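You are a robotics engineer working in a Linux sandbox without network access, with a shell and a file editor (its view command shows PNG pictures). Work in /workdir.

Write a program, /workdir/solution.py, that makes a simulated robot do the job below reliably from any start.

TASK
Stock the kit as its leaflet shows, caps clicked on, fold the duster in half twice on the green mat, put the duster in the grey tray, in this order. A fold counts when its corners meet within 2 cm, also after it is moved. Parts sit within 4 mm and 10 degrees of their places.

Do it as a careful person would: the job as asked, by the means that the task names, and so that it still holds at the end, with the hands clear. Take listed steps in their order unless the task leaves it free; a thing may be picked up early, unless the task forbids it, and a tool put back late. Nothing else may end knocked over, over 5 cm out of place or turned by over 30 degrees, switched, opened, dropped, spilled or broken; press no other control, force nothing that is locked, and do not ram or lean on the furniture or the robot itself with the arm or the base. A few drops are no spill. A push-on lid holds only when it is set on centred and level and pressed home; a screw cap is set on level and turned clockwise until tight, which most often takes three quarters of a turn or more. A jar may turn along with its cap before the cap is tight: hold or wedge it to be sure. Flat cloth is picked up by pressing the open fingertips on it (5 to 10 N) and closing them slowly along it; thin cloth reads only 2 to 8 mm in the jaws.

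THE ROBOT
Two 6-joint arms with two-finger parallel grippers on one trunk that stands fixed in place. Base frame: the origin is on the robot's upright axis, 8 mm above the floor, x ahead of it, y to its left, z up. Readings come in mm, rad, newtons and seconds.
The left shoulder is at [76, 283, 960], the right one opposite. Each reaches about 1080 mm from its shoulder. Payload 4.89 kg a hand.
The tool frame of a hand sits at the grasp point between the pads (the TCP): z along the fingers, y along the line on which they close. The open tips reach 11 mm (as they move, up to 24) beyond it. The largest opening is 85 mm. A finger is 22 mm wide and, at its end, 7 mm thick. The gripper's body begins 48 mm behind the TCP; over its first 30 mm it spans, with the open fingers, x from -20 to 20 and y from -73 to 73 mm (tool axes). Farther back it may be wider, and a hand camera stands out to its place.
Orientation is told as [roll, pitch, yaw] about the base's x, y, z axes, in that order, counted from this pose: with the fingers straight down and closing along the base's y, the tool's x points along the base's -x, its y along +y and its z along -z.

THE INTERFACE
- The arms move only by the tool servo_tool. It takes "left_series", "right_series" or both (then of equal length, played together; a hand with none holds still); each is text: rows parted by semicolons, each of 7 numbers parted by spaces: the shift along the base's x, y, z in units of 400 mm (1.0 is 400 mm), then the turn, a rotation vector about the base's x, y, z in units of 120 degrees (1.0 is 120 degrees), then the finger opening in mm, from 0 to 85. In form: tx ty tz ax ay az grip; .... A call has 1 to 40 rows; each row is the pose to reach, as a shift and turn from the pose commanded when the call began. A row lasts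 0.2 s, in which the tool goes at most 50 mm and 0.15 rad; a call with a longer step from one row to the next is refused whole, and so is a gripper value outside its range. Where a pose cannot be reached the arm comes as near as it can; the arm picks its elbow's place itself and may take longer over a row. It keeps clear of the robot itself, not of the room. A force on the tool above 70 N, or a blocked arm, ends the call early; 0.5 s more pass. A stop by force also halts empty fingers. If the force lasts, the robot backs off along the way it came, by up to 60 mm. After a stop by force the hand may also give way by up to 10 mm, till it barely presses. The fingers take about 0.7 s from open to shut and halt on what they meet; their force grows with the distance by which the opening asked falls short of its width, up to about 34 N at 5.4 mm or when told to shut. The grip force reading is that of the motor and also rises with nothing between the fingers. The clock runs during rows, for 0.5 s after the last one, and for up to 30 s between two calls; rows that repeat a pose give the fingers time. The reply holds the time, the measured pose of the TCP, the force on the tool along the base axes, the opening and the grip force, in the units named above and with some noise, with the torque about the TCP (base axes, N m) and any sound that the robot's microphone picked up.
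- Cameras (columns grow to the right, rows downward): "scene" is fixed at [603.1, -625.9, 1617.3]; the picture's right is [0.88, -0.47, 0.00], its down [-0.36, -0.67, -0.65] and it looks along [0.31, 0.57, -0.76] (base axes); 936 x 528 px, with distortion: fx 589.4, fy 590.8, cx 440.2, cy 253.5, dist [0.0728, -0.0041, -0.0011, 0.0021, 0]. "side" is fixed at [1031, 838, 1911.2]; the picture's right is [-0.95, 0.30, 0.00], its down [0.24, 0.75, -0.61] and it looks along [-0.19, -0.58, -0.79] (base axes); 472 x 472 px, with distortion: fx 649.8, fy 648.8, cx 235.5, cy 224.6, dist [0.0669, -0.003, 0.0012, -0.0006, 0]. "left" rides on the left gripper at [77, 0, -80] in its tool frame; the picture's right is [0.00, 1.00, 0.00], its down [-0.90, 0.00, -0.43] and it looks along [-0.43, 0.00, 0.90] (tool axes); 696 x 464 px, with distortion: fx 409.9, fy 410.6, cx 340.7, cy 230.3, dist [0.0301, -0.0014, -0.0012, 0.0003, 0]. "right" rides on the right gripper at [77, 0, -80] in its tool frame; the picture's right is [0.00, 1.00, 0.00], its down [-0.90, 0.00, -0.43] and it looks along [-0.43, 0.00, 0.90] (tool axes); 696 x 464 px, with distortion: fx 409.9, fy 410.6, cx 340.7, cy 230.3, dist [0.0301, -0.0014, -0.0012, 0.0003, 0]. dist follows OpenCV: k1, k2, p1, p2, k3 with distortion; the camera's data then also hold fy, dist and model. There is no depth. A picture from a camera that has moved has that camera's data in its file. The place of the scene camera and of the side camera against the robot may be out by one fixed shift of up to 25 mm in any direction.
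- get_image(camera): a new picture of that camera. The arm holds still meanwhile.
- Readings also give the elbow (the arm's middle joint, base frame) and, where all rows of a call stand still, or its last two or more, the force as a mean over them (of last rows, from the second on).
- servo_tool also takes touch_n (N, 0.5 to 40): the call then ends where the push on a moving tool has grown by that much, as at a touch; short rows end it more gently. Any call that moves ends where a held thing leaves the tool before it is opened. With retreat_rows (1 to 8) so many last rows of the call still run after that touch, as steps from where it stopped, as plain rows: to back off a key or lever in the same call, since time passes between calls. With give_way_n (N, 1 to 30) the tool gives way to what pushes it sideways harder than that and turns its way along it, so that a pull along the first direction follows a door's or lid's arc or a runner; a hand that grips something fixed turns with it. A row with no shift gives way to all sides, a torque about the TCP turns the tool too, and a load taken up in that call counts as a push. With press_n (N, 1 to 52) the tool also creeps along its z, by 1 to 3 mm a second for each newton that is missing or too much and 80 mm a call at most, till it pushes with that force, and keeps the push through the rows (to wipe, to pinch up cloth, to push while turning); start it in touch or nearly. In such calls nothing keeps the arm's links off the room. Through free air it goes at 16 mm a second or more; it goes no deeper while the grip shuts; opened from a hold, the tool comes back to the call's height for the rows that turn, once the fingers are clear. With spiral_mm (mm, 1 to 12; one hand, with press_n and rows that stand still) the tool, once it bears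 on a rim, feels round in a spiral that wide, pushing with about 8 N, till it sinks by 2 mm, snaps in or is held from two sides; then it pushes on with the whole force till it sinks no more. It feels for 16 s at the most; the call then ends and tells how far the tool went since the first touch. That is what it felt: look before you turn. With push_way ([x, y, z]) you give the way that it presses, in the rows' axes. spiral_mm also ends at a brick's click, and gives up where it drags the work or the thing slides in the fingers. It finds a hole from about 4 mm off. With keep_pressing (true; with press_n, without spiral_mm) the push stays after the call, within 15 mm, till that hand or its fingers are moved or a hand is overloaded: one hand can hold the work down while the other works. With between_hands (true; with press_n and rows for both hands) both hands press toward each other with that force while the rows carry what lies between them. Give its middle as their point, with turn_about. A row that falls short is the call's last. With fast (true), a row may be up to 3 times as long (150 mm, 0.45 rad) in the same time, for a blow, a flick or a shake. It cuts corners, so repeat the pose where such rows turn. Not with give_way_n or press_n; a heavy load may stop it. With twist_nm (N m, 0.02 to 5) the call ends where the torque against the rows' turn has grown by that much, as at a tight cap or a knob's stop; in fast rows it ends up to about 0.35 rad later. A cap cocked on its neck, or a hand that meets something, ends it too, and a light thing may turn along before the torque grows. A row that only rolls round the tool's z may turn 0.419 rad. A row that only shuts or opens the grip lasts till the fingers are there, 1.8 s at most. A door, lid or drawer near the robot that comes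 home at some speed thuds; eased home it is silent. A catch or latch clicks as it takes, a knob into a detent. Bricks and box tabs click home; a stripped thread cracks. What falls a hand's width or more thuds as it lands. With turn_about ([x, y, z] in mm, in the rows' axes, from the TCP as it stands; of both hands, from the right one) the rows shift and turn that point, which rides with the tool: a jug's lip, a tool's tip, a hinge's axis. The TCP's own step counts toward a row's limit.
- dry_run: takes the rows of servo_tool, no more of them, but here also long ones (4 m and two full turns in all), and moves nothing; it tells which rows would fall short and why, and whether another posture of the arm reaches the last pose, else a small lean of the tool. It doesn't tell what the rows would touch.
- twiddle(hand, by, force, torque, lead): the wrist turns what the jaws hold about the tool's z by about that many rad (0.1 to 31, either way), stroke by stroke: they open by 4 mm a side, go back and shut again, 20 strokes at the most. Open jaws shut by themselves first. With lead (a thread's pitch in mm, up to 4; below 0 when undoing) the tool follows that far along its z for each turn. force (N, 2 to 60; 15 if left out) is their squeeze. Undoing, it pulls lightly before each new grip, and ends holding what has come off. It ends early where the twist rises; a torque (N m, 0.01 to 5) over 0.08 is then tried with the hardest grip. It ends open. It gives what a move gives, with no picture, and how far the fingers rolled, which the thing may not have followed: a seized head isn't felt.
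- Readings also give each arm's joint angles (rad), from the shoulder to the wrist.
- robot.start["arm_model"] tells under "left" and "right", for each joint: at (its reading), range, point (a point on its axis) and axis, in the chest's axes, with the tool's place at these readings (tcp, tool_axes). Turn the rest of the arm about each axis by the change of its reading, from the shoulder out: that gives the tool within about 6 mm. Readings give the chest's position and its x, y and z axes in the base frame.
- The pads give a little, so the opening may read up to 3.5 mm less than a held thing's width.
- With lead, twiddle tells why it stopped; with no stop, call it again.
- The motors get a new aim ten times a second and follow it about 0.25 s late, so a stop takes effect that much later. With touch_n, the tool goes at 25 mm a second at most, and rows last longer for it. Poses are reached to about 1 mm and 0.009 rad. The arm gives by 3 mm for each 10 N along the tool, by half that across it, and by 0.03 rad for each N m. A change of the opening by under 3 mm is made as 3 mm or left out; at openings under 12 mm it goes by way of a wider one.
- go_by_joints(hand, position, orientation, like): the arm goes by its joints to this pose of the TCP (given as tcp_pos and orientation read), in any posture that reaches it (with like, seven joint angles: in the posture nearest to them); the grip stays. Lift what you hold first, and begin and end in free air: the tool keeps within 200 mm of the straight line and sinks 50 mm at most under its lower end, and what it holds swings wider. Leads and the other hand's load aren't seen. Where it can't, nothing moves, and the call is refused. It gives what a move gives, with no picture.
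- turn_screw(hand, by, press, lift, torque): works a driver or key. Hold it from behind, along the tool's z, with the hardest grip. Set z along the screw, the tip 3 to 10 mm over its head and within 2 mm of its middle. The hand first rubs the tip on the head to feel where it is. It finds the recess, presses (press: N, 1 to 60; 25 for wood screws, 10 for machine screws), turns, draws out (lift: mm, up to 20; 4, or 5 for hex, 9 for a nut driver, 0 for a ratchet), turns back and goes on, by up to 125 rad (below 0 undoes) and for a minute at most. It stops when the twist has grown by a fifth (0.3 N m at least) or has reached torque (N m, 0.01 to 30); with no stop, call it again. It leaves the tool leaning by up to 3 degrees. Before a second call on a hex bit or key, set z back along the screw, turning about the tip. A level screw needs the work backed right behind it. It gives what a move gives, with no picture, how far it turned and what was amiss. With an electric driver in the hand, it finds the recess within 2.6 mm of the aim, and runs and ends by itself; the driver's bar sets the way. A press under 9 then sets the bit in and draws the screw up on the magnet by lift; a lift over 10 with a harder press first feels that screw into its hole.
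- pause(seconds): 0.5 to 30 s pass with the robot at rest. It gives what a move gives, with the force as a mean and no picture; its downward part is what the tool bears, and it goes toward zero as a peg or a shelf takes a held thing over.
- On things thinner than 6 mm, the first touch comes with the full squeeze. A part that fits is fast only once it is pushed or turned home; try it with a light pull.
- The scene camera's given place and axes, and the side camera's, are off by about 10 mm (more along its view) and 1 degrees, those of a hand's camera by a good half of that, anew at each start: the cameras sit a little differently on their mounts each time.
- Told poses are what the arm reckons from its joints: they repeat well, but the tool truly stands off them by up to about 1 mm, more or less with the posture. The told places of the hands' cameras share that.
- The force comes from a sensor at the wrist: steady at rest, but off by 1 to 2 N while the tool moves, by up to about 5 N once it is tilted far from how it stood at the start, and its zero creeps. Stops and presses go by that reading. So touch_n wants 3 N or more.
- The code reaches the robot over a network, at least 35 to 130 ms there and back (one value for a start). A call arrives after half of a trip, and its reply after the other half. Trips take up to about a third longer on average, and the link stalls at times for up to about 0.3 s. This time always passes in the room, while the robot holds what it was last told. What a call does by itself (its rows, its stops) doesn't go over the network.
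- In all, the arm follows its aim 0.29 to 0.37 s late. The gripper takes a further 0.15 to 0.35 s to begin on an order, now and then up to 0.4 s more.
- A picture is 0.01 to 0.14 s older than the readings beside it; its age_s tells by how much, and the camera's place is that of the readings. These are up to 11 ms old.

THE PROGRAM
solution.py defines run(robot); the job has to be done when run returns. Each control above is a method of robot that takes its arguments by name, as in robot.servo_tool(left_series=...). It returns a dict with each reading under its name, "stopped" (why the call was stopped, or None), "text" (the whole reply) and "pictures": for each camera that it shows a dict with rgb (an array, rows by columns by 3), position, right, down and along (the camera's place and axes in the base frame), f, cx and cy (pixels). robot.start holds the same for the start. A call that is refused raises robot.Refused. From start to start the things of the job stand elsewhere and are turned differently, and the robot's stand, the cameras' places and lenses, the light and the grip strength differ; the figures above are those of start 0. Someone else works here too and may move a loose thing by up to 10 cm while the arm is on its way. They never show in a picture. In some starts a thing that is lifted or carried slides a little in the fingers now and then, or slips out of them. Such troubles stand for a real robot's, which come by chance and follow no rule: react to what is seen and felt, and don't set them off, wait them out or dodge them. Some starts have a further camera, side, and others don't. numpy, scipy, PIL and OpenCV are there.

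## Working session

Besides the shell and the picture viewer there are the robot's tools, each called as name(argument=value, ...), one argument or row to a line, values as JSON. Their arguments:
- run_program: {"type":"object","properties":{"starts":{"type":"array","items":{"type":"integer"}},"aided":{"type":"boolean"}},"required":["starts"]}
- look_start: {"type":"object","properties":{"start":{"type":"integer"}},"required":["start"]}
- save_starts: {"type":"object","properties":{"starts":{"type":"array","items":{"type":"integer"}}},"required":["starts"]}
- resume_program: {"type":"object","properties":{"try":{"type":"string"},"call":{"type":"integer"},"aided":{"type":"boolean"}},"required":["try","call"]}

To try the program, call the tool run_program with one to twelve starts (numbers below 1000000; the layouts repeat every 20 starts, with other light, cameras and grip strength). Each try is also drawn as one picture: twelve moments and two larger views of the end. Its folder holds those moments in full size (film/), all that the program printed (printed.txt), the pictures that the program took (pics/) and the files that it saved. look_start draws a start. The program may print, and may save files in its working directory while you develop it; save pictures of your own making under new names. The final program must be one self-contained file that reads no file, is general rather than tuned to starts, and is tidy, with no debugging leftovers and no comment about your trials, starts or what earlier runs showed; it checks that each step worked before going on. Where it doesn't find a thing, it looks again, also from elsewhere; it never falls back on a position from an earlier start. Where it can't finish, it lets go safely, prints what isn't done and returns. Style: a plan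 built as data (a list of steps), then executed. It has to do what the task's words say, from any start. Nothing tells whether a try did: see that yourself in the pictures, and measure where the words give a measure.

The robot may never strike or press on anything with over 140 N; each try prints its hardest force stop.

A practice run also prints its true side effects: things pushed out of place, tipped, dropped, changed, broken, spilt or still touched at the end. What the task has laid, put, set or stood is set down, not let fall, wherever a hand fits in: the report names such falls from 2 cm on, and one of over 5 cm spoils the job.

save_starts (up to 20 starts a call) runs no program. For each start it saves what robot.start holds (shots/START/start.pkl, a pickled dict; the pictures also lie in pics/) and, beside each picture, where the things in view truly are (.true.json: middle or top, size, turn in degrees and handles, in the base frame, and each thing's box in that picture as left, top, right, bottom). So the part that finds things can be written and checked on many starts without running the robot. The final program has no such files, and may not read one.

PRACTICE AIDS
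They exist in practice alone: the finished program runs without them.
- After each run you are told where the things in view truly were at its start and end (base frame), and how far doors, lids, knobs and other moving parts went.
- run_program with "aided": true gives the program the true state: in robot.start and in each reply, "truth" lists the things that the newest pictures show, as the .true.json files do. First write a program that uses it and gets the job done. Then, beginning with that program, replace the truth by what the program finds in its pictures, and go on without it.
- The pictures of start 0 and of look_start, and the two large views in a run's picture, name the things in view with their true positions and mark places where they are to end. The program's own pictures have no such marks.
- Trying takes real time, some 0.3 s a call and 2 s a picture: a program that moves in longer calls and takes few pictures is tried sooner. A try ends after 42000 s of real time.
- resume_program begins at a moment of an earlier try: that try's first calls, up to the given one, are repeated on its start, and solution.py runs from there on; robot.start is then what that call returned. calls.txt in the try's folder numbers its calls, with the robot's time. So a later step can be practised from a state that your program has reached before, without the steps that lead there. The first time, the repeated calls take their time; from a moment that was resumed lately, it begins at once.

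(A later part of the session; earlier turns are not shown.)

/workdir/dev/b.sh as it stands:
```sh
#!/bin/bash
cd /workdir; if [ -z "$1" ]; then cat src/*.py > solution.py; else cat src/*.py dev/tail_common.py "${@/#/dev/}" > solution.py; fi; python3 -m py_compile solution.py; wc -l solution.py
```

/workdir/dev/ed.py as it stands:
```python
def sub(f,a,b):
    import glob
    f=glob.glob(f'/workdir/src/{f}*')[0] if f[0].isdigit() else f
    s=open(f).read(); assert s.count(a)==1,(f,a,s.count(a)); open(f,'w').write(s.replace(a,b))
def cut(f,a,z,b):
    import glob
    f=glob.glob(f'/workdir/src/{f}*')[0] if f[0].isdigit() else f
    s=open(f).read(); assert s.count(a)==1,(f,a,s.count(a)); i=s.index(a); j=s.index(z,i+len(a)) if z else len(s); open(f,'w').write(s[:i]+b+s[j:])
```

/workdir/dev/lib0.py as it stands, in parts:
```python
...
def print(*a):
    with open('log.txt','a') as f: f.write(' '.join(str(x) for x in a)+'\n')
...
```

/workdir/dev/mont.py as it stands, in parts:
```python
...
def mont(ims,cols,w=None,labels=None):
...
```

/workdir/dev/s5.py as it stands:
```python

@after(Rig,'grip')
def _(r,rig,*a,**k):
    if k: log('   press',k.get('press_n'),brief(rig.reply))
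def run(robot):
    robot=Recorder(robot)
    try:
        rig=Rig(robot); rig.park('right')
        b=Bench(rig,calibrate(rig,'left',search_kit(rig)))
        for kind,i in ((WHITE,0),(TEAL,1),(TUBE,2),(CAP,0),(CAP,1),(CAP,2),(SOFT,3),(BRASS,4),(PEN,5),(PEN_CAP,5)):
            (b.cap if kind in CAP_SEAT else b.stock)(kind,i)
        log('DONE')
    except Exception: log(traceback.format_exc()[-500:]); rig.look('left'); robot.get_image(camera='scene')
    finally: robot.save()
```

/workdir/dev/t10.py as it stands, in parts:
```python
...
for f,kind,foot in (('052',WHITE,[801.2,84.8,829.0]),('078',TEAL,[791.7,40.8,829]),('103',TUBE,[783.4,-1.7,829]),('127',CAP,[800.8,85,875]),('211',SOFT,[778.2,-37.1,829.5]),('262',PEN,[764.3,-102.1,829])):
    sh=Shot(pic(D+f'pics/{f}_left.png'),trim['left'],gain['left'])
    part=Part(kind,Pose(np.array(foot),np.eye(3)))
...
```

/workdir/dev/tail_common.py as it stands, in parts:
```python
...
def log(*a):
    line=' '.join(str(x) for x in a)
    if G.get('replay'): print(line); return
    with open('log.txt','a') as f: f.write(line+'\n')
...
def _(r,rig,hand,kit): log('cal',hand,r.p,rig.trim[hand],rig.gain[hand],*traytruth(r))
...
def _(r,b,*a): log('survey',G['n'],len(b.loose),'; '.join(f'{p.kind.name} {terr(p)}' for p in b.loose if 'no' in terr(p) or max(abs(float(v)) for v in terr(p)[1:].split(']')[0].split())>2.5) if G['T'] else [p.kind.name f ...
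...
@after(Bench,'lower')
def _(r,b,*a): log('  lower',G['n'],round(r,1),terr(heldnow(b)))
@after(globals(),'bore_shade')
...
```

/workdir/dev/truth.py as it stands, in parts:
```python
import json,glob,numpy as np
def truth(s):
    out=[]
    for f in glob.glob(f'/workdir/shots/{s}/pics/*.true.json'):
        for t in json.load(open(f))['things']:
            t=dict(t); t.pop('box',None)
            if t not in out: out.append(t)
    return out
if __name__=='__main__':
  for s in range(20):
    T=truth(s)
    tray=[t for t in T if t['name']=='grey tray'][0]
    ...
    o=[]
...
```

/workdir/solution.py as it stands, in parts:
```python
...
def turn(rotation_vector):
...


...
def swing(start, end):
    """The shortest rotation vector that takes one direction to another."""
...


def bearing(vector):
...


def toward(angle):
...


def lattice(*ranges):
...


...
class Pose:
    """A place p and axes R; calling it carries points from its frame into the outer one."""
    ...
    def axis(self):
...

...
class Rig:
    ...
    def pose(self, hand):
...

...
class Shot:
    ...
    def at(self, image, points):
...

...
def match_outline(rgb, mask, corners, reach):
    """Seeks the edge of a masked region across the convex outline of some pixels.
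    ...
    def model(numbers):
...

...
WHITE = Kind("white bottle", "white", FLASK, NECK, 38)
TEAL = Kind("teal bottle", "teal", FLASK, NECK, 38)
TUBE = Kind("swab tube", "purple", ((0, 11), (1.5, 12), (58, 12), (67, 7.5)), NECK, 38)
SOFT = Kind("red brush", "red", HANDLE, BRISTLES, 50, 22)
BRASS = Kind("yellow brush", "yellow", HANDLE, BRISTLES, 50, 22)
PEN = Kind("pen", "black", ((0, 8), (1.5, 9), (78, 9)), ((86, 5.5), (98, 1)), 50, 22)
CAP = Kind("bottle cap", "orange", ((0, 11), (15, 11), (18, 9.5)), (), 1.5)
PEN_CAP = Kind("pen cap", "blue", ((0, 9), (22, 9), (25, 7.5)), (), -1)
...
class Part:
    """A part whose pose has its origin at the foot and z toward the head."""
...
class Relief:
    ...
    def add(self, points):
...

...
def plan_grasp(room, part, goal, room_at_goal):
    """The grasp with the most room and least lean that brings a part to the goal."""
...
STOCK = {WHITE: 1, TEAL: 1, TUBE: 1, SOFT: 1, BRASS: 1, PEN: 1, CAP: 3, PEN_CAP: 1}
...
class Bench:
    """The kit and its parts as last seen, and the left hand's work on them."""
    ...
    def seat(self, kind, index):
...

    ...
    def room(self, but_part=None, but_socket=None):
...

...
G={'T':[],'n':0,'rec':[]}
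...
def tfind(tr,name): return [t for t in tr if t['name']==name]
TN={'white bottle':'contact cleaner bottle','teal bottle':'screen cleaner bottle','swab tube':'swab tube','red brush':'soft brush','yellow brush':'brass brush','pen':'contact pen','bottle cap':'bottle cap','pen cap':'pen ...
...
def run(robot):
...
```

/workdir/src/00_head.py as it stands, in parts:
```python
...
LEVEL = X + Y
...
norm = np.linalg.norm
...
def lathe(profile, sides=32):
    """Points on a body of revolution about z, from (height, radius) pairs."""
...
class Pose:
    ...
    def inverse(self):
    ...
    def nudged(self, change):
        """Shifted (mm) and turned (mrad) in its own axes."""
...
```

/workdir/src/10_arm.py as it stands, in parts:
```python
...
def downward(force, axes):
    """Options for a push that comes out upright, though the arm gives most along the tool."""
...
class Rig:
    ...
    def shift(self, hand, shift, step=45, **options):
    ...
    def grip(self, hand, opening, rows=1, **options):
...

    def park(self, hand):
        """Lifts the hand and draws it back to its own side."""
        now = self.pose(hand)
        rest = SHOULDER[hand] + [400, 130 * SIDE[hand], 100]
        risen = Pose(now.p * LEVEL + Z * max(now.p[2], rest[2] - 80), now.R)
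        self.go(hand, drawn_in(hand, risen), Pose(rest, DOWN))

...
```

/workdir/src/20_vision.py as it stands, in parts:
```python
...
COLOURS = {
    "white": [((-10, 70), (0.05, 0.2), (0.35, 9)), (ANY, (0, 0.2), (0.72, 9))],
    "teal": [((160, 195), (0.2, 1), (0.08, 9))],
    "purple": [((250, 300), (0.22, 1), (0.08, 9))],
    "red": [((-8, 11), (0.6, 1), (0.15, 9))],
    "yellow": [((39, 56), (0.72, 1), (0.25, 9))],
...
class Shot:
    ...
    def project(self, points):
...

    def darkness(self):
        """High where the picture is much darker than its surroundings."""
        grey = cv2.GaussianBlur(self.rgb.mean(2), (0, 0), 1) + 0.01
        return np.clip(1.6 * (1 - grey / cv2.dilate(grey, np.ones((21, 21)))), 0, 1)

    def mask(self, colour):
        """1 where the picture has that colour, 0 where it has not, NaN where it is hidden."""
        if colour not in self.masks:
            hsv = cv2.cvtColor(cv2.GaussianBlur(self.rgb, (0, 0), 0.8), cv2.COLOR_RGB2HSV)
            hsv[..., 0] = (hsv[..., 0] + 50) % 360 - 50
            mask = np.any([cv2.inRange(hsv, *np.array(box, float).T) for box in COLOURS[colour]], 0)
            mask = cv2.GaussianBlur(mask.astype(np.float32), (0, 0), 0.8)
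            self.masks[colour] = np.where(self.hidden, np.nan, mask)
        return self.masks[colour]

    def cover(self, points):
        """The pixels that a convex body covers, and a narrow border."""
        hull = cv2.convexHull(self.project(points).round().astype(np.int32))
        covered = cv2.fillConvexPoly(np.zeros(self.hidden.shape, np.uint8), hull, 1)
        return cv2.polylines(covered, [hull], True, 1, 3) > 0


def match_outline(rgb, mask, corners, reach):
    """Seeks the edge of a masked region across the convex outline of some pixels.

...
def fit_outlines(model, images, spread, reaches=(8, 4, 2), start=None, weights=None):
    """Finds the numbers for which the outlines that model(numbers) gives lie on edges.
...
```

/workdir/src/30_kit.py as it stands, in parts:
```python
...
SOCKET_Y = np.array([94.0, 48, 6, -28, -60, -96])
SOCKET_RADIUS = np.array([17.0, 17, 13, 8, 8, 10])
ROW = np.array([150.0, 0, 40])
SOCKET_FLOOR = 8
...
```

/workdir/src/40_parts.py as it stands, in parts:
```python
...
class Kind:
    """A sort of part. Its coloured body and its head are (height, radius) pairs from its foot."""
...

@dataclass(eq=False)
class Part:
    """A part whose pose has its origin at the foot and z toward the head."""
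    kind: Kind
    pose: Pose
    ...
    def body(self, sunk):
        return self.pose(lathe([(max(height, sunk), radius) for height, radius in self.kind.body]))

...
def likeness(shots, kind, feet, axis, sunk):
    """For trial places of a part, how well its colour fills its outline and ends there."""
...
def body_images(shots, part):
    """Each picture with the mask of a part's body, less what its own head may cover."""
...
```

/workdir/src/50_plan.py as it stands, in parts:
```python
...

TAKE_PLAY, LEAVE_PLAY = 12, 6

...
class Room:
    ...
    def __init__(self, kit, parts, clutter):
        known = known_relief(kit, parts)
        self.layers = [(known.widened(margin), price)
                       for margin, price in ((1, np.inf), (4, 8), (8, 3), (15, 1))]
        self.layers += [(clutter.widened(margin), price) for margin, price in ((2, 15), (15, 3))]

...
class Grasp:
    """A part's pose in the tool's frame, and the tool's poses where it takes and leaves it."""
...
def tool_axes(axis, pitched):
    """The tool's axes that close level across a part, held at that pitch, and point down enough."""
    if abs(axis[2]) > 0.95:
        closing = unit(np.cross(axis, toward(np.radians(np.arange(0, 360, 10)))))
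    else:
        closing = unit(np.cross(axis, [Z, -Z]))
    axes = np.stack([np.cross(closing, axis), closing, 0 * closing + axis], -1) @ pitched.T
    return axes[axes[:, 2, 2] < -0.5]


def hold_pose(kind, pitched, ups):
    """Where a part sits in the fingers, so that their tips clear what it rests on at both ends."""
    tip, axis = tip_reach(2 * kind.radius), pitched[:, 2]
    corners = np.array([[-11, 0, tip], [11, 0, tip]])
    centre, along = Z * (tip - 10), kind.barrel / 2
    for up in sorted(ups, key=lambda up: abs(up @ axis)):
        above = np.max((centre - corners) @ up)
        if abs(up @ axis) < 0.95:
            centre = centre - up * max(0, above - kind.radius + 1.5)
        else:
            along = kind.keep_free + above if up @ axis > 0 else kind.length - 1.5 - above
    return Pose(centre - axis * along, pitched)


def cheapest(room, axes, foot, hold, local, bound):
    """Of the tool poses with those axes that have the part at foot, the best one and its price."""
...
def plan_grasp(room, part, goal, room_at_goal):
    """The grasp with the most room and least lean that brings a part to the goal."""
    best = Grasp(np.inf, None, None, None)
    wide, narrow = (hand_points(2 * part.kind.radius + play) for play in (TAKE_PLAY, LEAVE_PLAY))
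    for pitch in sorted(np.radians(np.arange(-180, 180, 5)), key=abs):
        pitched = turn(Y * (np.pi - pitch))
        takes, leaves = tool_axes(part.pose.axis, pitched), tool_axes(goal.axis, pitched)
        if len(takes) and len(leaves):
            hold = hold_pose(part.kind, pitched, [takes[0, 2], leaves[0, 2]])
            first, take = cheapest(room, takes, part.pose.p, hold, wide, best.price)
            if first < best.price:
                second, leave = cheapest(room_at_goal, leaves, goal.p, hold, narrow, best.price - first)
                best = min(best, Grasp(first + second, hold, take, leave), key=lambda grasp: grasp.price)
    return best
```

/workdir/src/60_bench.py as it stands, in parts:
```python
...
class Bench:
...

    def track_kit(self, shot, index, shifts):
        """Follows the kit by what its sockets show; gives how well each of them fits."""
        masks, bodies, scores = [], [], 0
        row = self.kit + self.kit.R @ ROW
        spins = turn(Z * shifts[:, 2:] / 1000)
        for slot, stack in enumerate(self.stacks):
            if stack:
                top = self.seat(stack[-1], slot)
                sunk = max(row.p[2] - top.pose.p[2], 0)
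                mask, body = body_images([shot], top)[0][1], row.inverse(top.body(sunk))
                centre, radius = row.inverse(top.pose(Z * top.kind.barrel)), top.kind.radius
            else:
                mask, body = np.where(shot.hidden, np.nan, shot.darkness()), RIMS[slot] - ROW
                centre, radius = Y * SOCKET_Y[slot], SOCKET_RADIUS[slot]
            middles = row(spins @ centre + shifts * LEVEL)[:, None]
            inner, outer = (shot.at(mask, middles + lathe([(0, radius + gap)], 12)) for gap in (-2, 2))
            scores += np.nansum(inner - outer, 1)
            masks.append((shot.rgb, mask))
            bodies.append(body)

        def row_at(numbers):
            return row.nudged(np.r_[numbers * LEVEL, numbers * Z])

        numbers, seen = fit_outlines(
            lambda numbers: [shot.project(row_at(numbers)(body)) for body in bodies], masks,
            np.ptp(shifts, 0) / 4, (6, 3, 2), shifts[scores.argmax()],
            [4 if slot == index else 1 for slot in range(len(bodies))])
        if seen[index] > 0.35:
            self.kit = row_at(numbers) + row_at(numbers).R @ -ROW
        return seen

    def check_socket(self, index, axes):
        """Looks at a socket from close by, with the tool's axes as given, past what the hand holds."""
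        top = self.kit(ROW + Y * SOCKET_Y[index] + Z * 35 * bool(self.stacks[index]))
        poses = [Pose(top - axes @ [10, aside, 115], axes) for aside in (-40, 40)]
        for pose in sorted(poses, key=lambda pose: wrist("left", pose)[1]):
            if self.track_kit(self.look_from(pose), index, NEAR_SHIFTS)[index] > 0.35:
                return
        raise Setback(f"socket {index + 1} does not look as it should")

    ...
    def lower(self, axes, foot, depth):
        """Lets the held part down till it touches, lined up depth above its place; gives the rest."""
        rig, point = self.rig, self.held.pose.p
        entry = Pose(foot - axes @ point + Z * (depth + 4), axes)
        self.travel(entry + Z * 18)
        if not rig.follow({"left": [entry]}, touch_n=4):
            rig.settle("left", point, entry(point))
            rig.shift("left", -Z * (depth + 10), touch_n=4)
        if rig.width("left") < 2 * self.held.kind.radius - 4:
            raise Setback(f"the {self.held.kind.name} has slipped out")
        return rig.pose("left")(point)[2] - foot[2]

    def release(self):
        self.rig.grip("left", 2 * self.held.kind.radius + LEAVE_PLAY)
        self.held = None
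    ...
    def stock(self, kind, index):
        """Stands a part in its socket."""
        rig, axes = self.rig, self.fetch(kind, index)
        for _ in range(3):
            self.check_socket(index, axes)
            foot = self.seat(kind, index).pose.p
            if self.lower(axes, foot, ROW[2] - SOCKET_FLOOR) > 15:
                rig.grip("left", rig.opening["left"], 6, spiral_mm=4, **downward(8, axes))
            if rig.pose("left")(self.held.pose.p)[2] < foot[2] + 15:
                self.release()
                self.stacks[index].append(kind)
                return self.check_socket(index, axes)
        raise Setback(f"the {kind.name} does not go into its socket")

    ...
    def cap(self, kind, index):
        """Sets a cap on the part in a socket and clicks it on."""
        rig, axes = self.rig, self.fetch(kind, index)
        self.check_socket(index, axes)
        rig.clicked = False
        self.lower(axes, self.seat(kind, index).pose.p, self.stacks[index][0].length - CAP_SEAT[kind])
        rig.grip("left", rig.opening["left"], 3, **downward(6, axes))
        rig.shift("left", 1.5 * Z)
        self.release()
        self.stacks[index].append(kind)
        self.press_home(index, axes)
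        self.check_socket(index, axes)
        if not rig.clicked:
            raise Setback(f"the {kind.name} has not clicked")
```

```bash
cd /workdir && cat runs/020_start*/log.txt
```

```text
cal left [845.15 100.34 724.97] [-0.7  -0.84 -2.84 11.49  4.11  0.24] [1.13 1.08 1.12] [-0.85  0.34 -1.03] -0.2
survey 31 10 
 take 40 white bottle price 3.3 lean 0.44 0.44 [ 1.7  0.6 -1.6] tilt 0/0 30.4 15.4
  track 43 0 [1.   0.88 0.89 0.   0.   0.  ] [ 0.04  0.35 -1.03] -0.2  held [ 1.5  0.7 -1. ] tilt 0/0
  lower 48 0.3 [ 2.   1.5 -0.7] tilt 0/0
  track 53 0 [0.88 0.33 0.81 0.35 0.   0.  ] [ 0.43  3.69 -1.03] -1.4 [ 3.1  0.1 -1. ] tilt 0/0 
 take 61 teal bottle price 17.7 lean 0.61 0.61 [ 6.1  0.9 -1.6] tilt 0/0 31.1 14.7
  track 64 1 [0.   1.   0.79 0.66 0.47 0.  ] [ 0.02 -0.35 -1.03] 0.1  held [ 6.3  3.6 -1. ] tilt 0/0
  lower 69 31.9 [ 5.3  3.2 -1.1] tilt 0/0
     ! 70 the left tool went since the first touch: [9.2, 3.7, -23.8]
     ! 70 stopped in row 6 (left hand): it sank and bears again, or is held from two sides; the commanded pose is now th
   press 8 t=118.2 p=[1005.1, 121.3, 805.7] F=[-0.5, 0.2, 1.0] w=31.1 gf=13.7 ['the left tool went since the first touch: [9.2, 3.7, -23.8]', 'stopped in row 6 (left hand): it sank and bears again, or is held from']
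  track 75 1 [0.32 0.6  0.65 0.64 0.8  0.  ] [-0.36 -0.68 -1.03] -0.1 [-0.2  0.1 -1. ] tilt 0/0 
~~~~~~~~~~~~~~~^^^^^^^^
  File "solution.py", line 1031, in stock
    rig, axes = self.rig, self.fetch(kind, index)
                          ~~~~~~~~~~^^^^^^^^^^^^^
  File "solution.py", line 1021, in fetch
    self.take(part, grasp)
    ~~~~~~~~~^^^^^^^^^^^^^
  File "solution.py", line 1107, in new
    r=old(*a,**k); f(r,*a,**k); return r
  File "solution.py", line 963, in take
    raise Setback(f"there is no way to grasp the {name}")
<run_path>.Setback: there is no way to grasp the swab tube

cal left [636.64  22.31 738.76] [ 2.53  3.48  6.04 -6.   -0.4  -2.27] [1.21 1.16 1.17] [ 0.64  0.31 -0.24] 0.4
survey 31 10 
 take 37 white bottle price 0.4 lean 0.0 0.0 [ 0.2  0.5 -1. ] tilt 0/0 31.2 24.7
  track 40 0 [0.96 0.83 0.   0.   0.   0.  ] [ 0.4   1.93 -0.24] -0.0  held [ 0.4  0.4 -1. ] tilt 1/1
  lower 46 -0.2 [ 0.6  0.6 -0.4] tilt 0/1
  track 51 0 [0.8  0.6  1.   0.93 0.   0.  ] [ 1.14  3.14 -0.24] -0.7 [ 2.1 -0.  -0.2] tilt 0/0 
 take 57 teal bottle price 0.6 lean 0.0 0.0 [ 1.9  0.4 -0.7] tilt 0/0 30.8 22.3
  track 60 1 [0.52 0.93 0.49 0.   0.   0.  ] [ 0.49  3.8  -0.24] -0.9  held [ 0.8 -1.  -0.7] tilt 1/1
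  lower 65 28.6 [ 0.3 -2.  -0.6] tilt 1/1
     ! 66 the left tool went since the first touch: [0.1, 1.8, -0.5]
   press 8 t=111.4 p=[793.2, 40.5, 808.3] F=[-8.3, -8.1, 7.8] w=30.8 gf=21.9 ['the left tool went since the first touch: [0.1, 1.8, -0.5]']
  track 71 1 [0.59 0.76 0.65 0.71 0.66 0.65] [ 1.04  1.69 -0.24] -0.8 [ 0.7 -0.1 -0.2] tilt 0/0 
 take 80 swab tube price 1.3 lean 0.09 0.09 [0.1 1.6 0.9] tilt 0/0 23.2 22.5
  track 83 2 [0.   0.36 0.93 1.   0.   0.  ] [ 0.17 -0.58 -0.24] -0.2  held [ 0.3 -0.3  1.5] tilt 0/0
  lower 86 1.7 [ 0.5 -0.7  1.5] tilt 0/0
  track 91 2 [0.1  0.45 0.75 0.3  0.23 0.3 ] [-0.33  0.5  -0.24] 0.0 [ 0.1  0.8 -0.2] tilt 0/0 
 take 100 bottle cap price 0.5 lean 0.0 0.0 [ 0.8  0.1 -0.1] tilt 0/0 21.7 30.2
  track 103 0 [0.85 0.84 0.17 0.   0.   0.47] [ 1.33  0.97 -0.24] -0.8 [ 2.4 -0.7 -0.2] tilt 0/0 held [ 1.  -0.9 -0.8] tilt 0/1
  lower 106 10.4 [ 0.6 -0.8 -0.8] tilt 1/0
   press 6 t=174.1 p=[802.5, 86.1, 851.4] F=[-0.9, -0.1, 6.4] w=21.7 gf=30.2 
     ! 114 heard: snap
   press 20 t=184.0 p=[803.0, 85.8, 857.0] F=[-2.1, 2.2, 20.2] w=0.0 gf=29.8 ['heard: snap']
  track 118 0 [1.   0.82 0.39 1.   0.96 0.79] [ 1.08  1.31 -0.24] -1.0 [ 1.3  0.2 -0.2] tilt 0/0 
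 take 124 bottle cap price 0.5 lean 0.0 0.0 [ 0.8  0.8 -0.9] tilt 0/0 21.7 30.9
  track 127 1 [1.   0.77 0.5  0.47 0.   0.  ] [ 1.23  2.8  -0.24] -1.3 [ 1.  -0.2 -0.2] tilt 0/0 held [ 0.8 -0.8 -0.5] tilt 0/0
  lower 131 9.9 [ 0.5 -0.9 -0.3] tilt 1/0
   press 6 t=208.8 p=[793.7, 41.0, 850.5] F=[-0.6, 0.4, 6.3] w=21.7 gf=30.8 
   press 20 t=218.0 p=[794.2, 41.9, 858.0] F=[-2.3, 0.5, 20.6] w=0.0 gf=29.9 
     ! 140 heard: snap
   press 32 t=219.8 p=[794.2, 41.7, 856.6] F=[-4.4, 1.0, 32.7] w=0.0 gf=29.5 ['heard: snap']
  track 144 1 [0.99 1.   0.13 0.3  0.   0.  ] [ 1.94  0.83 -0.24] -0.6 [ 1.5 -0.3 -0.2] tilt 0/0 
 take 153 bottle cap price 0.5 lean 0.0 0.0 [ 1.3  0.5 -0.9] tilt 1/0 21.7 23.3
  track 156 2 [0.   0.15 0.73 0.38 0.45 0.  ] [-0.62 -1.2  -0.24] 0.6 [ 0.   0.7 -0.2] tilt 0/0 held [ 0.9 -1.3 -3.9] tilt 1/1
  lower 159 7.6 [ 0.1 -1.1 -3.6] tilt 0/0
   press 6 t=247.5 p=[782.8, 1.2, 847.8] F=[0.4, -0.6, 5.8] w=21.3 gf=22.5 
   press 20 t=256.8 p=[783.9, 1.0, 857.6] F=[0.3, 0.2, 19.6] w=0.0 gf=30.0 
     ! 168 heard: snap
   press 32 t=258.7 p=[784.3, 1.0, 856.4] F=[-0.9, 0.5, 31.9] w=0.0 gf=30.0 ['heard: snap']
  track 172 2 [0.   0.15 1.   0.57 1.   0.  ] [ 2.9   3.37 -0.24] -1.9 [ 1.5 -0.2 -0.2] tilt 0/0 
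 take 178 red brush price 1.6 lean 0.0 0.0 [-0.8  0.7 -0.6] tilt 0/0 14.1 24.1
  track 181 3 [0.   0.17 0.12 0.91 0.94 0.03] [ 0.68  0.5  -0.24] -0.6  held [ 0.6  1.9 -0.4] tilt 0/0
  lower 187 29.7 [-0.2  2.4 -0.5] tilt 1/0
     ! 188 the left tool went since the first touch: [-2.4, 1.3, -0.2]
     ! 188 stopped in row 6 (left hand): it sank and bears again, or is held from two sides; the commanded pose is now th
   press 8 t=293.5 p=[774.3, -31.0, 820.8] F=[0.0, 0.3, 1.0] w=14.1 gf=24.6 ['the left tool went since the first touch: [-2.4, 1.3, -0.2]', 'stopped in row 6 (left hand): it sank and bears again, or is held from']
  track 193 3 [0.   0.07 0.17 0.88 0.44 0.46] [ 0.11 -0.   -0.24] -0.0 [-0.   0.8 -0.2] tilt 0/0 
 take 199 yellow brush price 1.7 lean 0.0 0.0 [-1.   0.9 -0.7] tilt 0/0 14.1 27.7
  track 202 4 [0.   0.   0.13 0.79 0.89 0.91] [ 2.35  1.15 -0.24] -1.0  held [ 0.2  2.  -0.1] tilt 1/1
  lower 208 30.6 [ 0.9  1.5 -0.6] tilt 0/0
     ! 209 the left tool went since the first touch: [-0.8, 0.4, -30.5]
     ! 209 stopped in row 6 (left hand): it sank and bears again, or is held from two sides; the commanded pose is now th
   press 8 t=325.5 p=[769.8, -63.8, 821.0] F=[0.2, 0.3, 1.2] w=14.1 gf=24.6 ['the left tool went since the first touch: [-0.8, 0.4, -30.5]', 'stopped in row 6 (left hand): it sank and bears again, or is held from']
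  track 214 4 [0.   0.   0.92 0.66 0.75 0.38] [ 3.27  4.21 -0.24] -2.2 [ 0.7  0.6 -0.2] tilt 0/0 
 take 222 pen price 1.3 lean 0.09 0.09 [-0.8  1.  -0.2] tilt 1/0 17.9 23.6
  track 225 5 [0.   0.1  0.1  0.   0.74 1.  ] [-0.58 -1.59 -0.24] 0.2  held [-0.4 -0.4 -0.3] tilt 1/1
  lower 231 0.1 [-0.2 -0.1 -0.1] tilt 0/1
  track 236 5 [0.19 0.14 0.05 0.24 0.34 0.28] [-0.58 -1.59 -0.24] 0.2 [-0.3 -1.1 -0.2] tilt 0/0 
  track 239 5 [0.   0.   0.   0.2  0.31 0.33] [-0.58 -1.59 -0.24] 0.2 [-0.3 -1.1 -0.2] tilt 0/0 
Traceback (most recent call last):
  File "solution.py", line 1135, in run
    (b.cap if kind in CAP_SEAT else b.stock)(kind,i)
    ~~~~~~~~~~~~~~~~~~~~~~~~~~~~~~~~~~~~~~~~^^^^^^^^
  File "solution.py", line 1040, in stock
    return self.check_socket(index, axes)
           ~~~~~~~~~~~~~~~~~^^^^^^^^^^^^^
  File "solution.py", line 945, in check_socket
    raise Setback(f"socket {index + 1} does not look as it should")
<run_path>.Setback: socket 6 does not look as it should
```

```bash
cd /workdir && cat > dev/replay.py <<'EOF'
"""replay.py RUN [calls to dump fits at...]: replays a recorded run through solution.py (or the run's own with OWN=1)."""
import sys,os,pickle,glob,cv2,numpy as np,importlib.util
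sys.path.insert(0,'/workdir/dev')
from mont import mont
def load(path):
    spec=importlib.util.spec_from_file_location('sol',path); S=importlib.util.module_from_spec(spec); sys.modules['sol']=S; spec.loader.exec_module(S); return S
class End(BaseException): pass
class Fake:
    class Refused(Exception): pass
    def __init__(s,d,last=10**9):
        s.d=d; s.rec=pickle.load(open(d+'/rec.pkl','rb')); s.n=0; s.start=s.get(0); s.last=last
    def get(s,n):
        r=dict(s.rec[n][2]); r['pictures']={c:{**p,'rgb':cv2.imread(f'{s.d}/pics/{n:03d}_{c}.png')[...,::-1].copy()} for c,p in r['pictures'].items()}; return r
    def __getattr__(s,name):
        def call(**kw):
            s.n+=1
            if s.n>=len(s.rec) or s.n>s.last or s.rec[s.n][0]!=name: raise End(s.n)
            return s.get(s.n)
        return call
def overlay(S,model,images,n0,n1,scale=3):
    out={}
    for (rgb,mask),a,b in zip(images,model(n0),model(n1)):
        if id(rgb) not in out: out[id(rgb)]=[cv2.resize((np.clip(rgb,0,1)**.7*255).astype(np.uint8)[...,::-1],None,fx=scale,fy=scale,interpolation=cv2.INTER_CUBIC),[]]
        im,pts=out[id(rgb)]
        m=cv2.resize(np.nan_to_num(mask),None,fx=scale,fy=scale)>.5; near=np.zeros(m.shape,np.uint8); h=cv2.convexHull((b*scale+1).astype(np.int32)); cv2.fillConvexPoly(near,h,1); cv2.polylines(near,[h],True,1,30)
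        im[(cv2.morphologyEx(m.astype(np.uint8),cv2.MORPH_GRADIENT,np.ones((2,2)))>0)&(near>0)]=(255,255,0)
        cv2.polylines(im,[h],True,(0,255,0),1)
        for p in S.match_outline(rgb,mask,b,2)[2]: cv2.circle(im,tuple((p*scale+1).round().astype(int)),2,(0,0,255),-1)
        pts.append(b*scale)
    res=[]
    for im,pts in out.values():
        p=np.clip(np.vstack(pts),0,im.shape[1::-1]); c=(p.min(0)+p.max(0))/2; r=max(np.ptp(p,axis=0).max()/2+40,120)
        res.append(cv2.getRectSubPix(im,(int(2*r),int(2*r)),tuple(map(float,c))))
    return res
def rundir(a): return glob.glob(f'/workdir/runs/{a.split(":")[0].zfill(3)}_start{a.split(":")[1]}')[0]
if __name__=='__main__':
    ims=[]
    for job in sys.argv[1:]:
        d=rundir(job); at=[int(x) for x in job.split(':')[2].split(',')] if job.count(':')>1 else []
        S=load(d+'/solution.py' if os.environ.get('OWN') else '/workdir/solution.py'); S.G['replay']=True
        if not os.environ.get('V'): 
            S.log=lambda *a: print(*a) if (not at or S.G['n'] in at) else None
        old=S.fit_outlines
        def new(model,images,spread,*a,old=old,S=S,at=at,**k):
            r=old(model,images,spread,*a,**k)
            if S.G['n'] in at: ims.extend(overlay(S,model,images,np.zeros(len(spread)),r[0])); print(S.G['n'],r)
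            return r
        S.fit_outlines=new
        try: S.run(Fake(d,max(at) if at else 10**9))
        except End as e: print('end',e)
    if ims: cv2.imwrite('/tmp/m.png',mont(ims,min(len(ims),3),600))
EOF
cat dev/mont.py; ls runs/020_start13/pics runs/020_start3/pics | grep png | tr '\n' ' ' | sed 's/_left.png//g'
```

```text
import cv2,sys,numpy as np
def mont(ims,cols,w=None,labels=None):
    w=w or max(i.shape[1] for i in ims)
    ims=[cv2.resize(i,(w,int(i.shape[0]*w/i.shape[1])),interpolation=cv2.INTER_AREA if w<i.shape[1] else cv2.INTER_CUBIC) for i in ims]
    h=max(i.shape[0] for i in ims)
    rows=(len(ims)+cols-1)//cols
    out=np.zeros((rows*h,cols*w,3),np.uint8)
    for k,i in enumerate(ims):
        if i.ndim==2: i=cv2.cvtColor(i,cv2.COLOR_GRAY2BGR)
        i=i.copy()
        if labels: cv2.putText(i,str(labels[k]),(4,18),0,0.6,(0,255,255),2)
        out[(k//cols)*h:(k//cols)*h+i.shape[0],(k%cols)*w:(k%cols+1)*w]=i
    return out
if __name__=='__main__':
    out,cols,w=sys.argv[1],int(sys.argv[2]),int(sys.argv[3])
    fs=sys.argv[4:]
    cv2.imwrite(out,mont([cv2.imread(f) for f in fs],cols,w,['/'.join(f.split('/')[-3:]).replace('/pics','').replace('.png','') for f in fs]))
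000 000_right.png 000_scene.png 000_side.png 005 008 013 016 020 023 027 030 034 037 041 053 065 068 078 091 094 095_scene.png 000 000_right.png 000_scene.png 000_side.png 005 008 012 015 019 022 026 029 033 036 040 048 061 065 073 086 090 101 110 114 124 141 144 151 170 173 183 201 204 211 224 227 234 247 250 259 270 274 276 277_scene.png 
```

```bash
cd /workdir && python3 - <<'EOF'
import sys; sys.path.insert(0,'/workdir/dev')
from ed import *
sub('dev/replay.py',"s.n=0; s.start=s.get(0)","s.n=0; s.ids=dict(zip([n for n,r in enumerate(s.rec) if r[2]['pictures']],sorted({int(os.path.basename(f).split('_')[0]) for f in glob.glob(d+'/pics/*.png')}))); s.start=s.get(0)")
sub('dev/replay.py',"{n:03d}_{c}","{s.ids[n]:03d}_{c}")
sub('dev/replay.py',"        S=load(d+","        ids=sorted(Fake(d).ids); at=[max(i for i in ids if i<=a) for a in at]\n        S=load(d+")
EOF
python3 dev/replay.py 20:13:61,53 20:3:57,178,236,239
```

```text
53 (array([ -0.25,   0.11, -21.6 ]), array([0.88, 0.33, 0.81, 0.35, 0.  , 0.  ]))
  track 53 0 [0.88 0.33 0.81 0.35 0.   0.  ] [ 0.43  3.69 -1.03] -1.4 [ 3.1  0.1 -1. ] tilt 0/0 
56 (array([ 6.52,  1.22,  0.  , -0.  , -0.  ,  0.  ]), array([0.55]))
end 57
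54 (array([-0.21,  0.87,  0.  ,  0.  , -0.  ,  0.  ]), array([0.49]))
175 (array([-0.74,  0.97, -0.  ,  0.  ,  0.  ,  0.  ]), array([0.85]))
236 (array([ -2.3 ,  -9.31, -47.92]), array([0.19, 0.14, 0.05, 0.24, 0.34, 0.28]))
  track 236 5 [0.19 0.14 0.05 0.24 0.34 0.28] [-0.58 -1.59 -0.24] 0.2 [-0.3 -1.1 -0.2] tilt 0/0 
239 (array([  0.65, -10.11,   0.48]), array([0.  , 0.  , 0.  , 0.2 , 0.31, 0.33]))
  track 239 5 [0.   0.   0.   0.2  0.31 0.33] [-0.58 -1.59 -0.24] 0.2 [-0.3 -1.1 -0.2] tilt 0/0 
Traceback (most recent call last):
  File "/workdir/solution.py", line 1135, in run
    (b.cap if kind in CAP_SEAT else b.stock)(kind,i)
    ~~~~~~~~~~~~~~~~~~~~~~~~~~~~~~~~~~~~~~~~^^^^^^^^
  File "/workdir/solution.py", line 1040, in stock
    return self.check_socket(index, axes)
           ~~~~~~~~~~~~~~~~~^^^^^^^^^^^^^
  File "/workdir/solution.py", line 945, in check_socket
    raise Setback(f"socket {index + 1} does not look as it should")
sol.Setback: socket 6 does not look as it should

end 240
```

View /tmp/m.png

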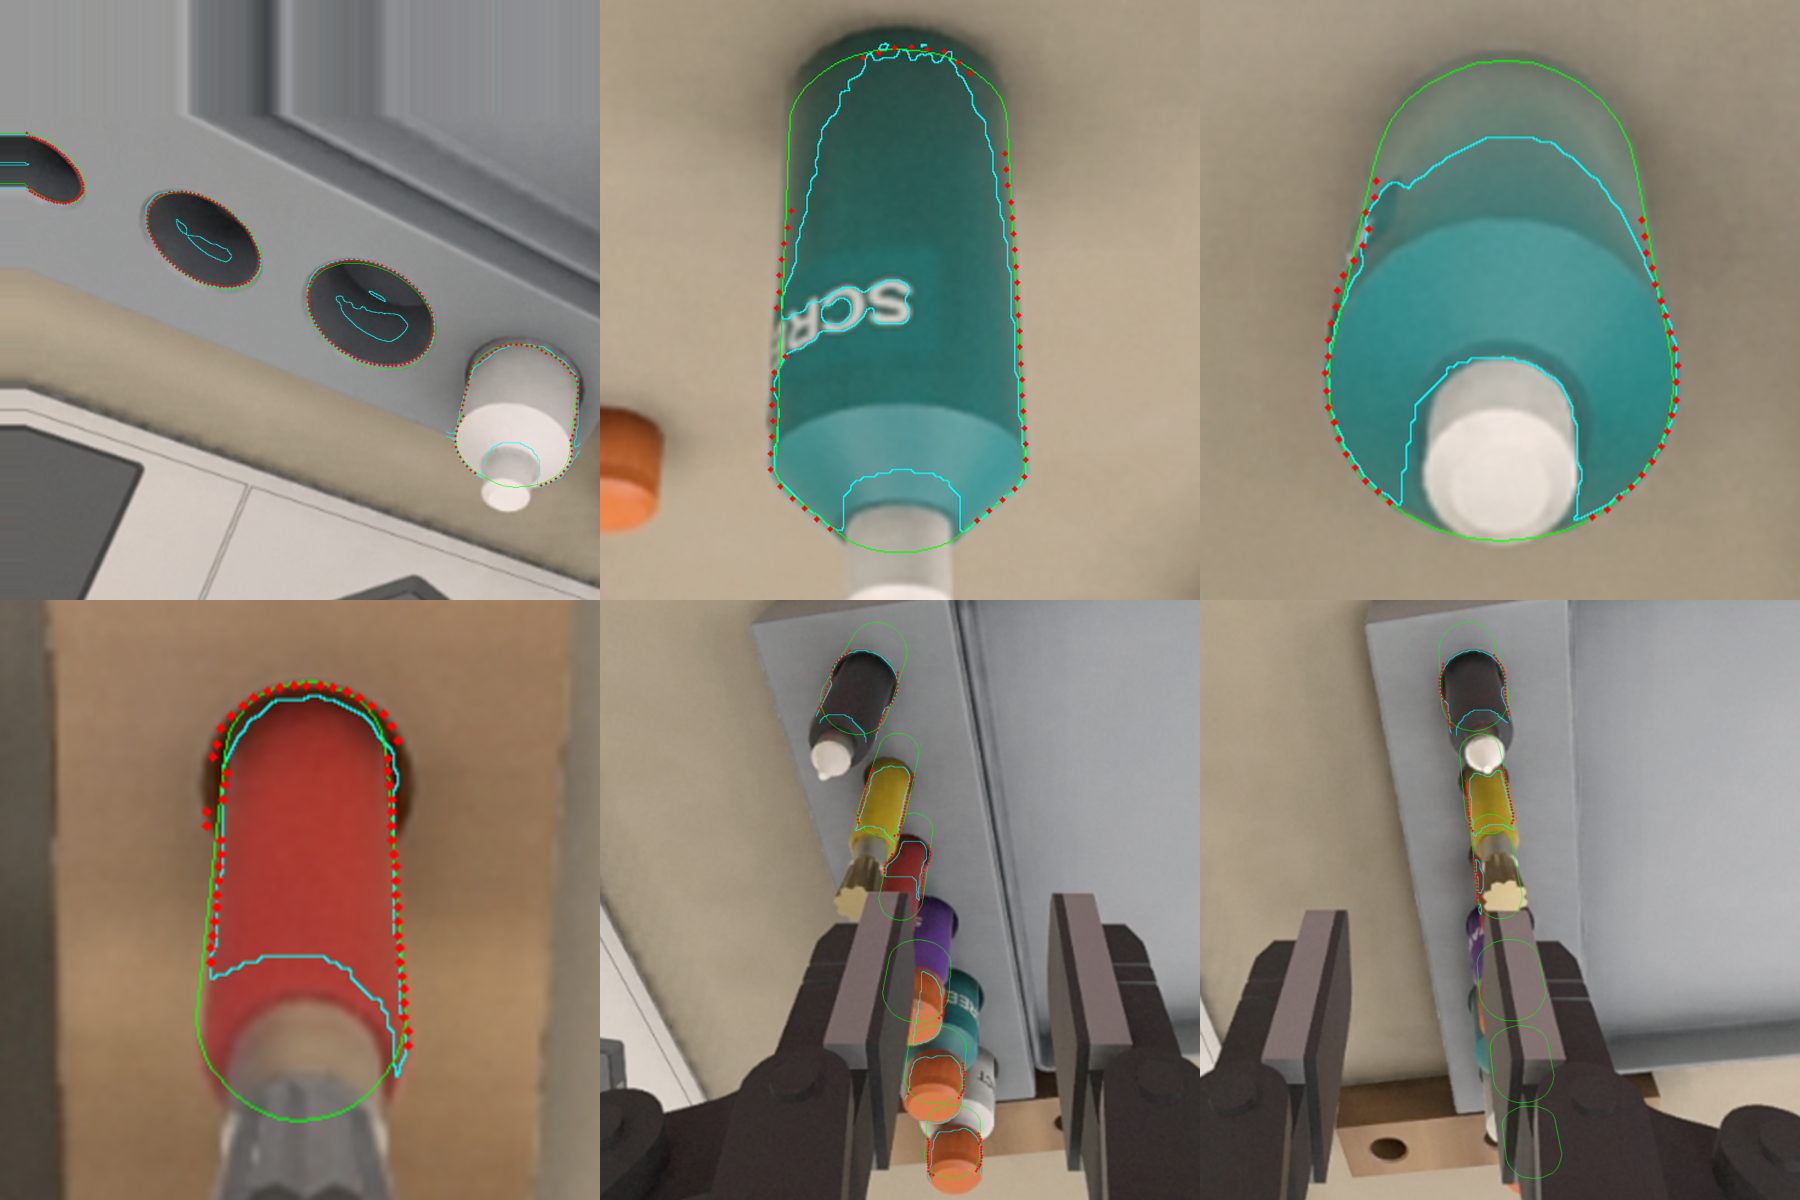

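```bash
cd /workdir && cat > dev/t11.py <<'EOF'
import sys; sys.path.insert(0,'/workdir')
from solution import *
import solution as S
from truth import truth
K={v:k for k in STOCK for n,v in TN.items() if n==k.name}
def bench(s):
    T=truth(s); t=tfind(T,'grey tray')[0]; kit=Pose(np.array(t['top'])-4*Z,turn(Z*np.radians(t['yaw']+90)))
    b=Bench(None,kit)
    for t in T:
        if t['name'] in K:
            k=K[t['name']]; ax=toward(np.radians(t['yaw'])) if t['tilt']>45 else Z
            b.loose.append(Part(k,Pose(t['centre']-ax*k.length/2,turn(swing(Z,ax)))))
    held=[p.pose.p for p in b.loose if p.kind.sunk]
    block=lattice([-26,26],[-23,23],[24])@turn(Z*bearing(held[0]-held[-1])).T
    b.clutter.add(np.vstack([f+block for f in held]))
    return b
if __name__=='__main__':
  for s in map(int,sys.argv[1:]):
    b=bench(s); o=[]
    for kind,i in ((WHITE,0),(TEAL,1),(TUBE,2),(CAP,0),(CAP,1),(CAP,2),(SOFT,3),(BRASS,4),(PEN,5),(PEN_CAP,5)):
        L=[p for p in b.loose if p.kind is kind]
        if L:
            part=L[0]; g=plan_grasp(b.room(part),part,b.seat(kind,i).pose,b.room(part,i)); b.loose.remove(part)
            o.append(f'{g.price:4.0f}/{np.arccos(-g.leave.axis[2]) if g.hold else 9:.1f}')
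        else: o.append('   -/ - ')
        b.stacks[i].append(kind)
    print(f'{s:2d}',*o)
EOF
cd dev; python3 t11.py $(seq 0 19)
```

```text
 0    0/0.1    1/0.1    2/0.2    1/0.2    1/0.2    2/0.2    6/0.2   15/0.3   11/0.7   10/0.8
 1    0/0.0    1/0.0    1/0.0    0/0.0    0/0.0    1/0.0    2/0.0    2/0.1    1/0.1    8/0.8
 2    0/0.0    1/0.0    1/0.0    0/0.0    0/0.0    1/0.0    2/0.0    2/0.1    1/0.1  inf/9.0
 3    0/0.1    1/0.0    1/0.1    0/0.0    1/0.0    1/0.0    2/0.0    2/0.0    1/0.1   13/0.8
 4    0/0.0    1/0.0    1/0.0    0/0.0    1/0.0    1/0.0    2/0.0    1/0.1    1/0.1    9/0.9
 5    0/0.0    1/0.1    1/0.0    0/0.0    0/0.0    1/0.0    2/0.0    2/0.1    1/0.1    8/0.9
 6    0/0.0    1/0.0    1/0.1    0/0.0    1/0.1    1/0.1    2/0.1    6/0.1    6/0.2   10/0.8
 7    2/0.3    6/0.5    6/0.3    1/0.2    2/0.3    3/0.3   14/0.3   16/0.4   11/0.7  inf/9.0
 8    0/0.0    0/0.0    1/0.0    1/0.0    0/0.0    1/0.2    1/0.0    1/0.1    1/0.1    8/0.8
 9    0/0.1    1/0.0    1/0.0    2/0.2    0/0.0    1/0.0    2/0.0    2/0.1    1/0.1    8/0.8
10    1/0.2    2/0.3    4/0.3    1/0.3    2/0.3    3/0.3   15/0.3   22/0.8   16/0.5   15/1.0
11    0/0.0    1/0.0    1/0.0    0/0.0    0/0.0    1/0.0    2/0.0    2/0.1    1/0.1    8/0.8
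12    0/0.0    1/0.0    1/0.0    0/0.0    0/0.0    1/0.0    1/0.0    2/0.1    1/0.1   13/1.0
13    3/0.4   15/0.9  inf/9.0    3/0.4    5/0.5    6/0.5  inf/9.0  inf/9.0   18/0.6   14/0.9
14    0/0.0    1/0.0    1/0.1    0/0.1    1/0.0    1/0.0    2/0.0    2/0.1    1/0.1    9/0.9
15    0/0.1    1/0.2    2/0.3    1/0.1    1/0.2    2/0.3    6/0.3   16/0.4   11/0.6  inf/9.0
16    0/0.0    1/0.0    1/0.2    1/0.0    1/0.0    1/0.0    2/0.0    2/0.0    1/0.0   10/1.0
17    0/0.0    1/0.1    1/0.0    1/0.1    1/0.0    1/0.1    2/0.1    2/0.0    3/0.1   10/1.0
18    0/0.0    1/0.0    1/0.0    1/0.0    1/0.0    1/0.0    2/0.0    2/0.1    1/0.1    8/0.8
19    0/0.0    1/0.0    1/0.0    0/0.1    0/0.0    0/0.0    2/0.0    2/0.0    2/0.1    9/0.8
```

```bash
cd /workdir && python3 - <<'EOF'
import sys; sys.path.insert(0,'/workdir/dev')
from ed import *
sub('50','def hold_pose(kind, pitched, ups):','def hold_pose(kind, pitched, ups, higher):')
sub('50','along = kind.keep_free + above if','along = kind.keep_free + higher + above if')
cut('50','    for pitch in sorted(',None,'''    pitches = sorted(np.radians(np.arange(-180, 180, 5)), key=abs)
    for higher, pitch in product((0, 5, 10) if part.kind.head else (0,), pitches):
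        pitched = turn(Y * (np.pi - pitch))
        takes, leaves = tool_axes(part.pose.axis, pitched), tool_axes(goal.axis, pitched)
        if len(takes) and len(leaves):
            hold = hold_pose(part.kind, pitched, [takes[0, 2], leaves[0, 2]], higher)
            bound = best.price - higher / 3
            first, take = cheapest(room, takes, part.pose.p, hold, wide, bound)
            if first < bound:
                second, leave = cheapest(room_at_goal, leaves, goal.p, hold, narrow, bound - first)
                if first + second < bound:
                    best = Grasp(first + second + higher / 3, hold, take, leave)
    return best


''')
sub('50','np.arange(0, 360, 10)','np.arange(0, 360, 6)')
EOF
dev/b.sh s5.py; cd dev; time python3 t11.py 0 7 10 13 15 2
```

```text
1141 solution.py
 0    0/0.1    1/0.2    2/0.2    1/0.2    1/0.2    2/0.2    5/0.3   16/0.4   11/0.6   10/0.8
 7    2/0.3    6/0.5    3/0.3    2/0.3    2/0.3    3/0.3   10/0.3   16/0.4   11/0.7  inf/9.0
10    1/0.2    2/0.3    4/0.3    1/0.2    2/0.3    3/0.3   10/0.3   21/0.8   16/0.5   14/0.9
13    3/0.4   10/0.5   15/0.7    3/0.4    5/0.4    6/0.5  inf/9.0   22/0.9   18/0.6   14/0.9
15    0/0.1    1/0.2    2/0.3    1/0.1    1/0.2    2/0.3    6/0.3   16/0.4   12/0.7  inf/9.0
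 2    0/0.1    1/0.0    1/0.0    0/0.0    0/0.0    1/0.0    2/0.0    2/0.1    1/0.1  inf/9.0
real	0m14.533s
user	0m14.436s
sys	0m0.248s
```

```bash
cd /workdir && python3 - <<'EOF'
import sys; sys.path.insert(0,'/workdir/dev')
from ed import *
sub('50','TAKE_PLAY, LEAVE_PLAY = 12, 6','TAKE_PLAY, LEAVE_PLAY = 12, 4')
sub('50','((1, np.inf), (4, 8), (8, 3), (15, 1))','((0, np.inf), (2, 6), (4, 4), (8, 3), (15, 1))')
sub('20','((160, 195), (0.2, 1)','((125, 195), (0.17, 1)')
cut('20','    def darkness(self)','    def cover(self','''    def mask(self, colour):
        """1 where the picture has that colour, 0 where it has not, NaN where it is hidden."""
        if colour not in self.masks:
            mask = self.darkness() if colour == "dark" else self.coloured(COLOURS[colour])
            self.masks[colour] = np.where(self.hidden, np.nan, mask)
        return self.masks[colour]

    def darkness(self):
        """High where the picture is much darker than its surroundings."""
        grey = cv2.GaussianBlur(self.rgb.mean(2), (0, 0), 1) + 0.01
        return np.clip(1.6 * (1 - grey / cv2.dilate(grey, np.ones((21, 21)))), 0, 1)

    def coloured(self, boxes):
        hsv = cv2.cvtColor(cv2.GaussianBlur(self.rgb, (0, 0), 0.8), cv2.COLOR_RGB2HSV)
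        hsv[..., 0] = (hsv[..., 0] + 50) % 360 - 50
        mask = np.any([cv2.inRange(hsv, *np.array(box, float).T) for box in boxes], 0)
        return cv2.GaussianBlur(mask.astype(np.float32), (0, 0), 0.8)

''')
sub('40','''        return self.pose(lathe([(max(height, sunk), radius) for height, radius in self.kind.body]))''',
'''        """What shows of the body when it stands that deep in a hole, with half the gap round it."""
        mouth = [(sunk, self.kind.radius + 0.6)] if sunk else []
        return self.pose(lathe(mouth + [ring for ring in self.kind.body if ring[0] >= sunk], 48))''')
sub('40','''

@dataclass(eq=False)
class Part''','''SOCKETS = [Kind("socket", "dark", ((0, radius),), (), 0) for radius in SOCKET_RADIUS]


@dataclass(eq=False)
class Part''')
cut('60','    def track_kit(','    def check_socket(','''    def track_kit(self, shot, index, shifts):
        """Follows the kit by what its sockets show; gives how well each of them fits."""
        row = self.kit + self.kit.R @ ROW
        tops = [self.seat(stack[-1], slot) if stack else Part(SOCKETS[slot], row + row.R @ Y * y)
                for slot, (stack, y) in enumerate(zip(self.stacks, SOCKET_Y))]
        depths = [max(row.p[2] - top.pose.p[2], 0) for top in tops]
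        bodies = [row.inverse(top.body(sunk)) for top, sunk in zip(tops, depths)]
        spins, scores = turn(Z * shifts[:, 2:] / 1000), 0
        for top, sunk in zip(tops, depths):
            feet = row(spins @ row.inverse(top.pose.p) + shifts * LEVEL)
            scores += likeness([shot], top.kind, feet, Z, sunk)

        def row_at(numbers):
            return row.nudged(np.r_[numbers * LEVEL, numbers * Z])

        rough = shifts[scores.argmax()]
        images = [body_images([shot], Part(top.kind, row_at(rough) @ row.inverse @ top.pose))[0]
                  for top in tops]
        numbers, seen = fit_outlines(
            lambda numbers: [shot.project(row_at(numbers)(body)) for body in bodies], images,
            np.ptp(shifts, 0) / 4, (6, 3, 2), rough, [1 + 2 * (top is tops[index]) for top in tops])
        if seen[index] > 0.35:
            self.kit = row_at(numbers) @ row.inverse @ self.kit
        return seen

''')
sub('60','''            if self.lower(axes, foot, ROW[2] - SOCKET_FLOOR) > 15:
                rig.grip("left", rig.opening["left"], 6, spiral_mm=4, **downward(8, axes))
            if rig.pose("left")(self.held.pose.p)[2] < foot[2] + 15:
''','''            self.lower(axes, foot, ROW[2] - SOCKET_FLOOR)
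            for feel in ({}, {"spiral_mm": 4}):
                if self.height_over(foot) > 15:
                    rig.grip("left", rig.opening["left"], 4, **downward(9, axes), **feel)
            if self.height_over(foot) <= 15:
''')
sub('60','''        return rig.pose("left")(point)[2] - foot[2]

    def release(self):
''','''
    def height_over(self, place):
        return self.rig.pose("left")(self.held.pose.p)[2] - place[2]

    def release(self):
        self.rig.relax("left")
''')
sub('60','; gives the rest.','.')
sub('60','''        rig.shift("left", 1.5 * Z)
''','')
sub('10','''    def park(self''','''    def relax(self, hand):
        """Gives way as far as the arm is sprung by a push."""
        force, axis = np.array(self.reply[f"{hand}_ft_force"]), self.pose(hand).axis
        if norm(force) > 5:
            self.shift(hand, 0.13 * (force + axis * (force @ axis)))

    def park(self''')
sub('dev/tail_common.py',"def _(r,b,*a): log('  lower',G['n'],round(r,1),","def _(r,b,axes,foot,*a): log('  lower',G['n'],round(b.height_over(foot),1),")
EOF
dev/b.sh s5.py; python3 dev/replay.py 20:13:56 20:3:54 | cut -c1-200
```

```text
1151 solution.py
end 57
54 (array([ 0.06,  0.93,  0.  ,  0.  , -0.  , -0.  ]), array([0.58]))
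end 55
```

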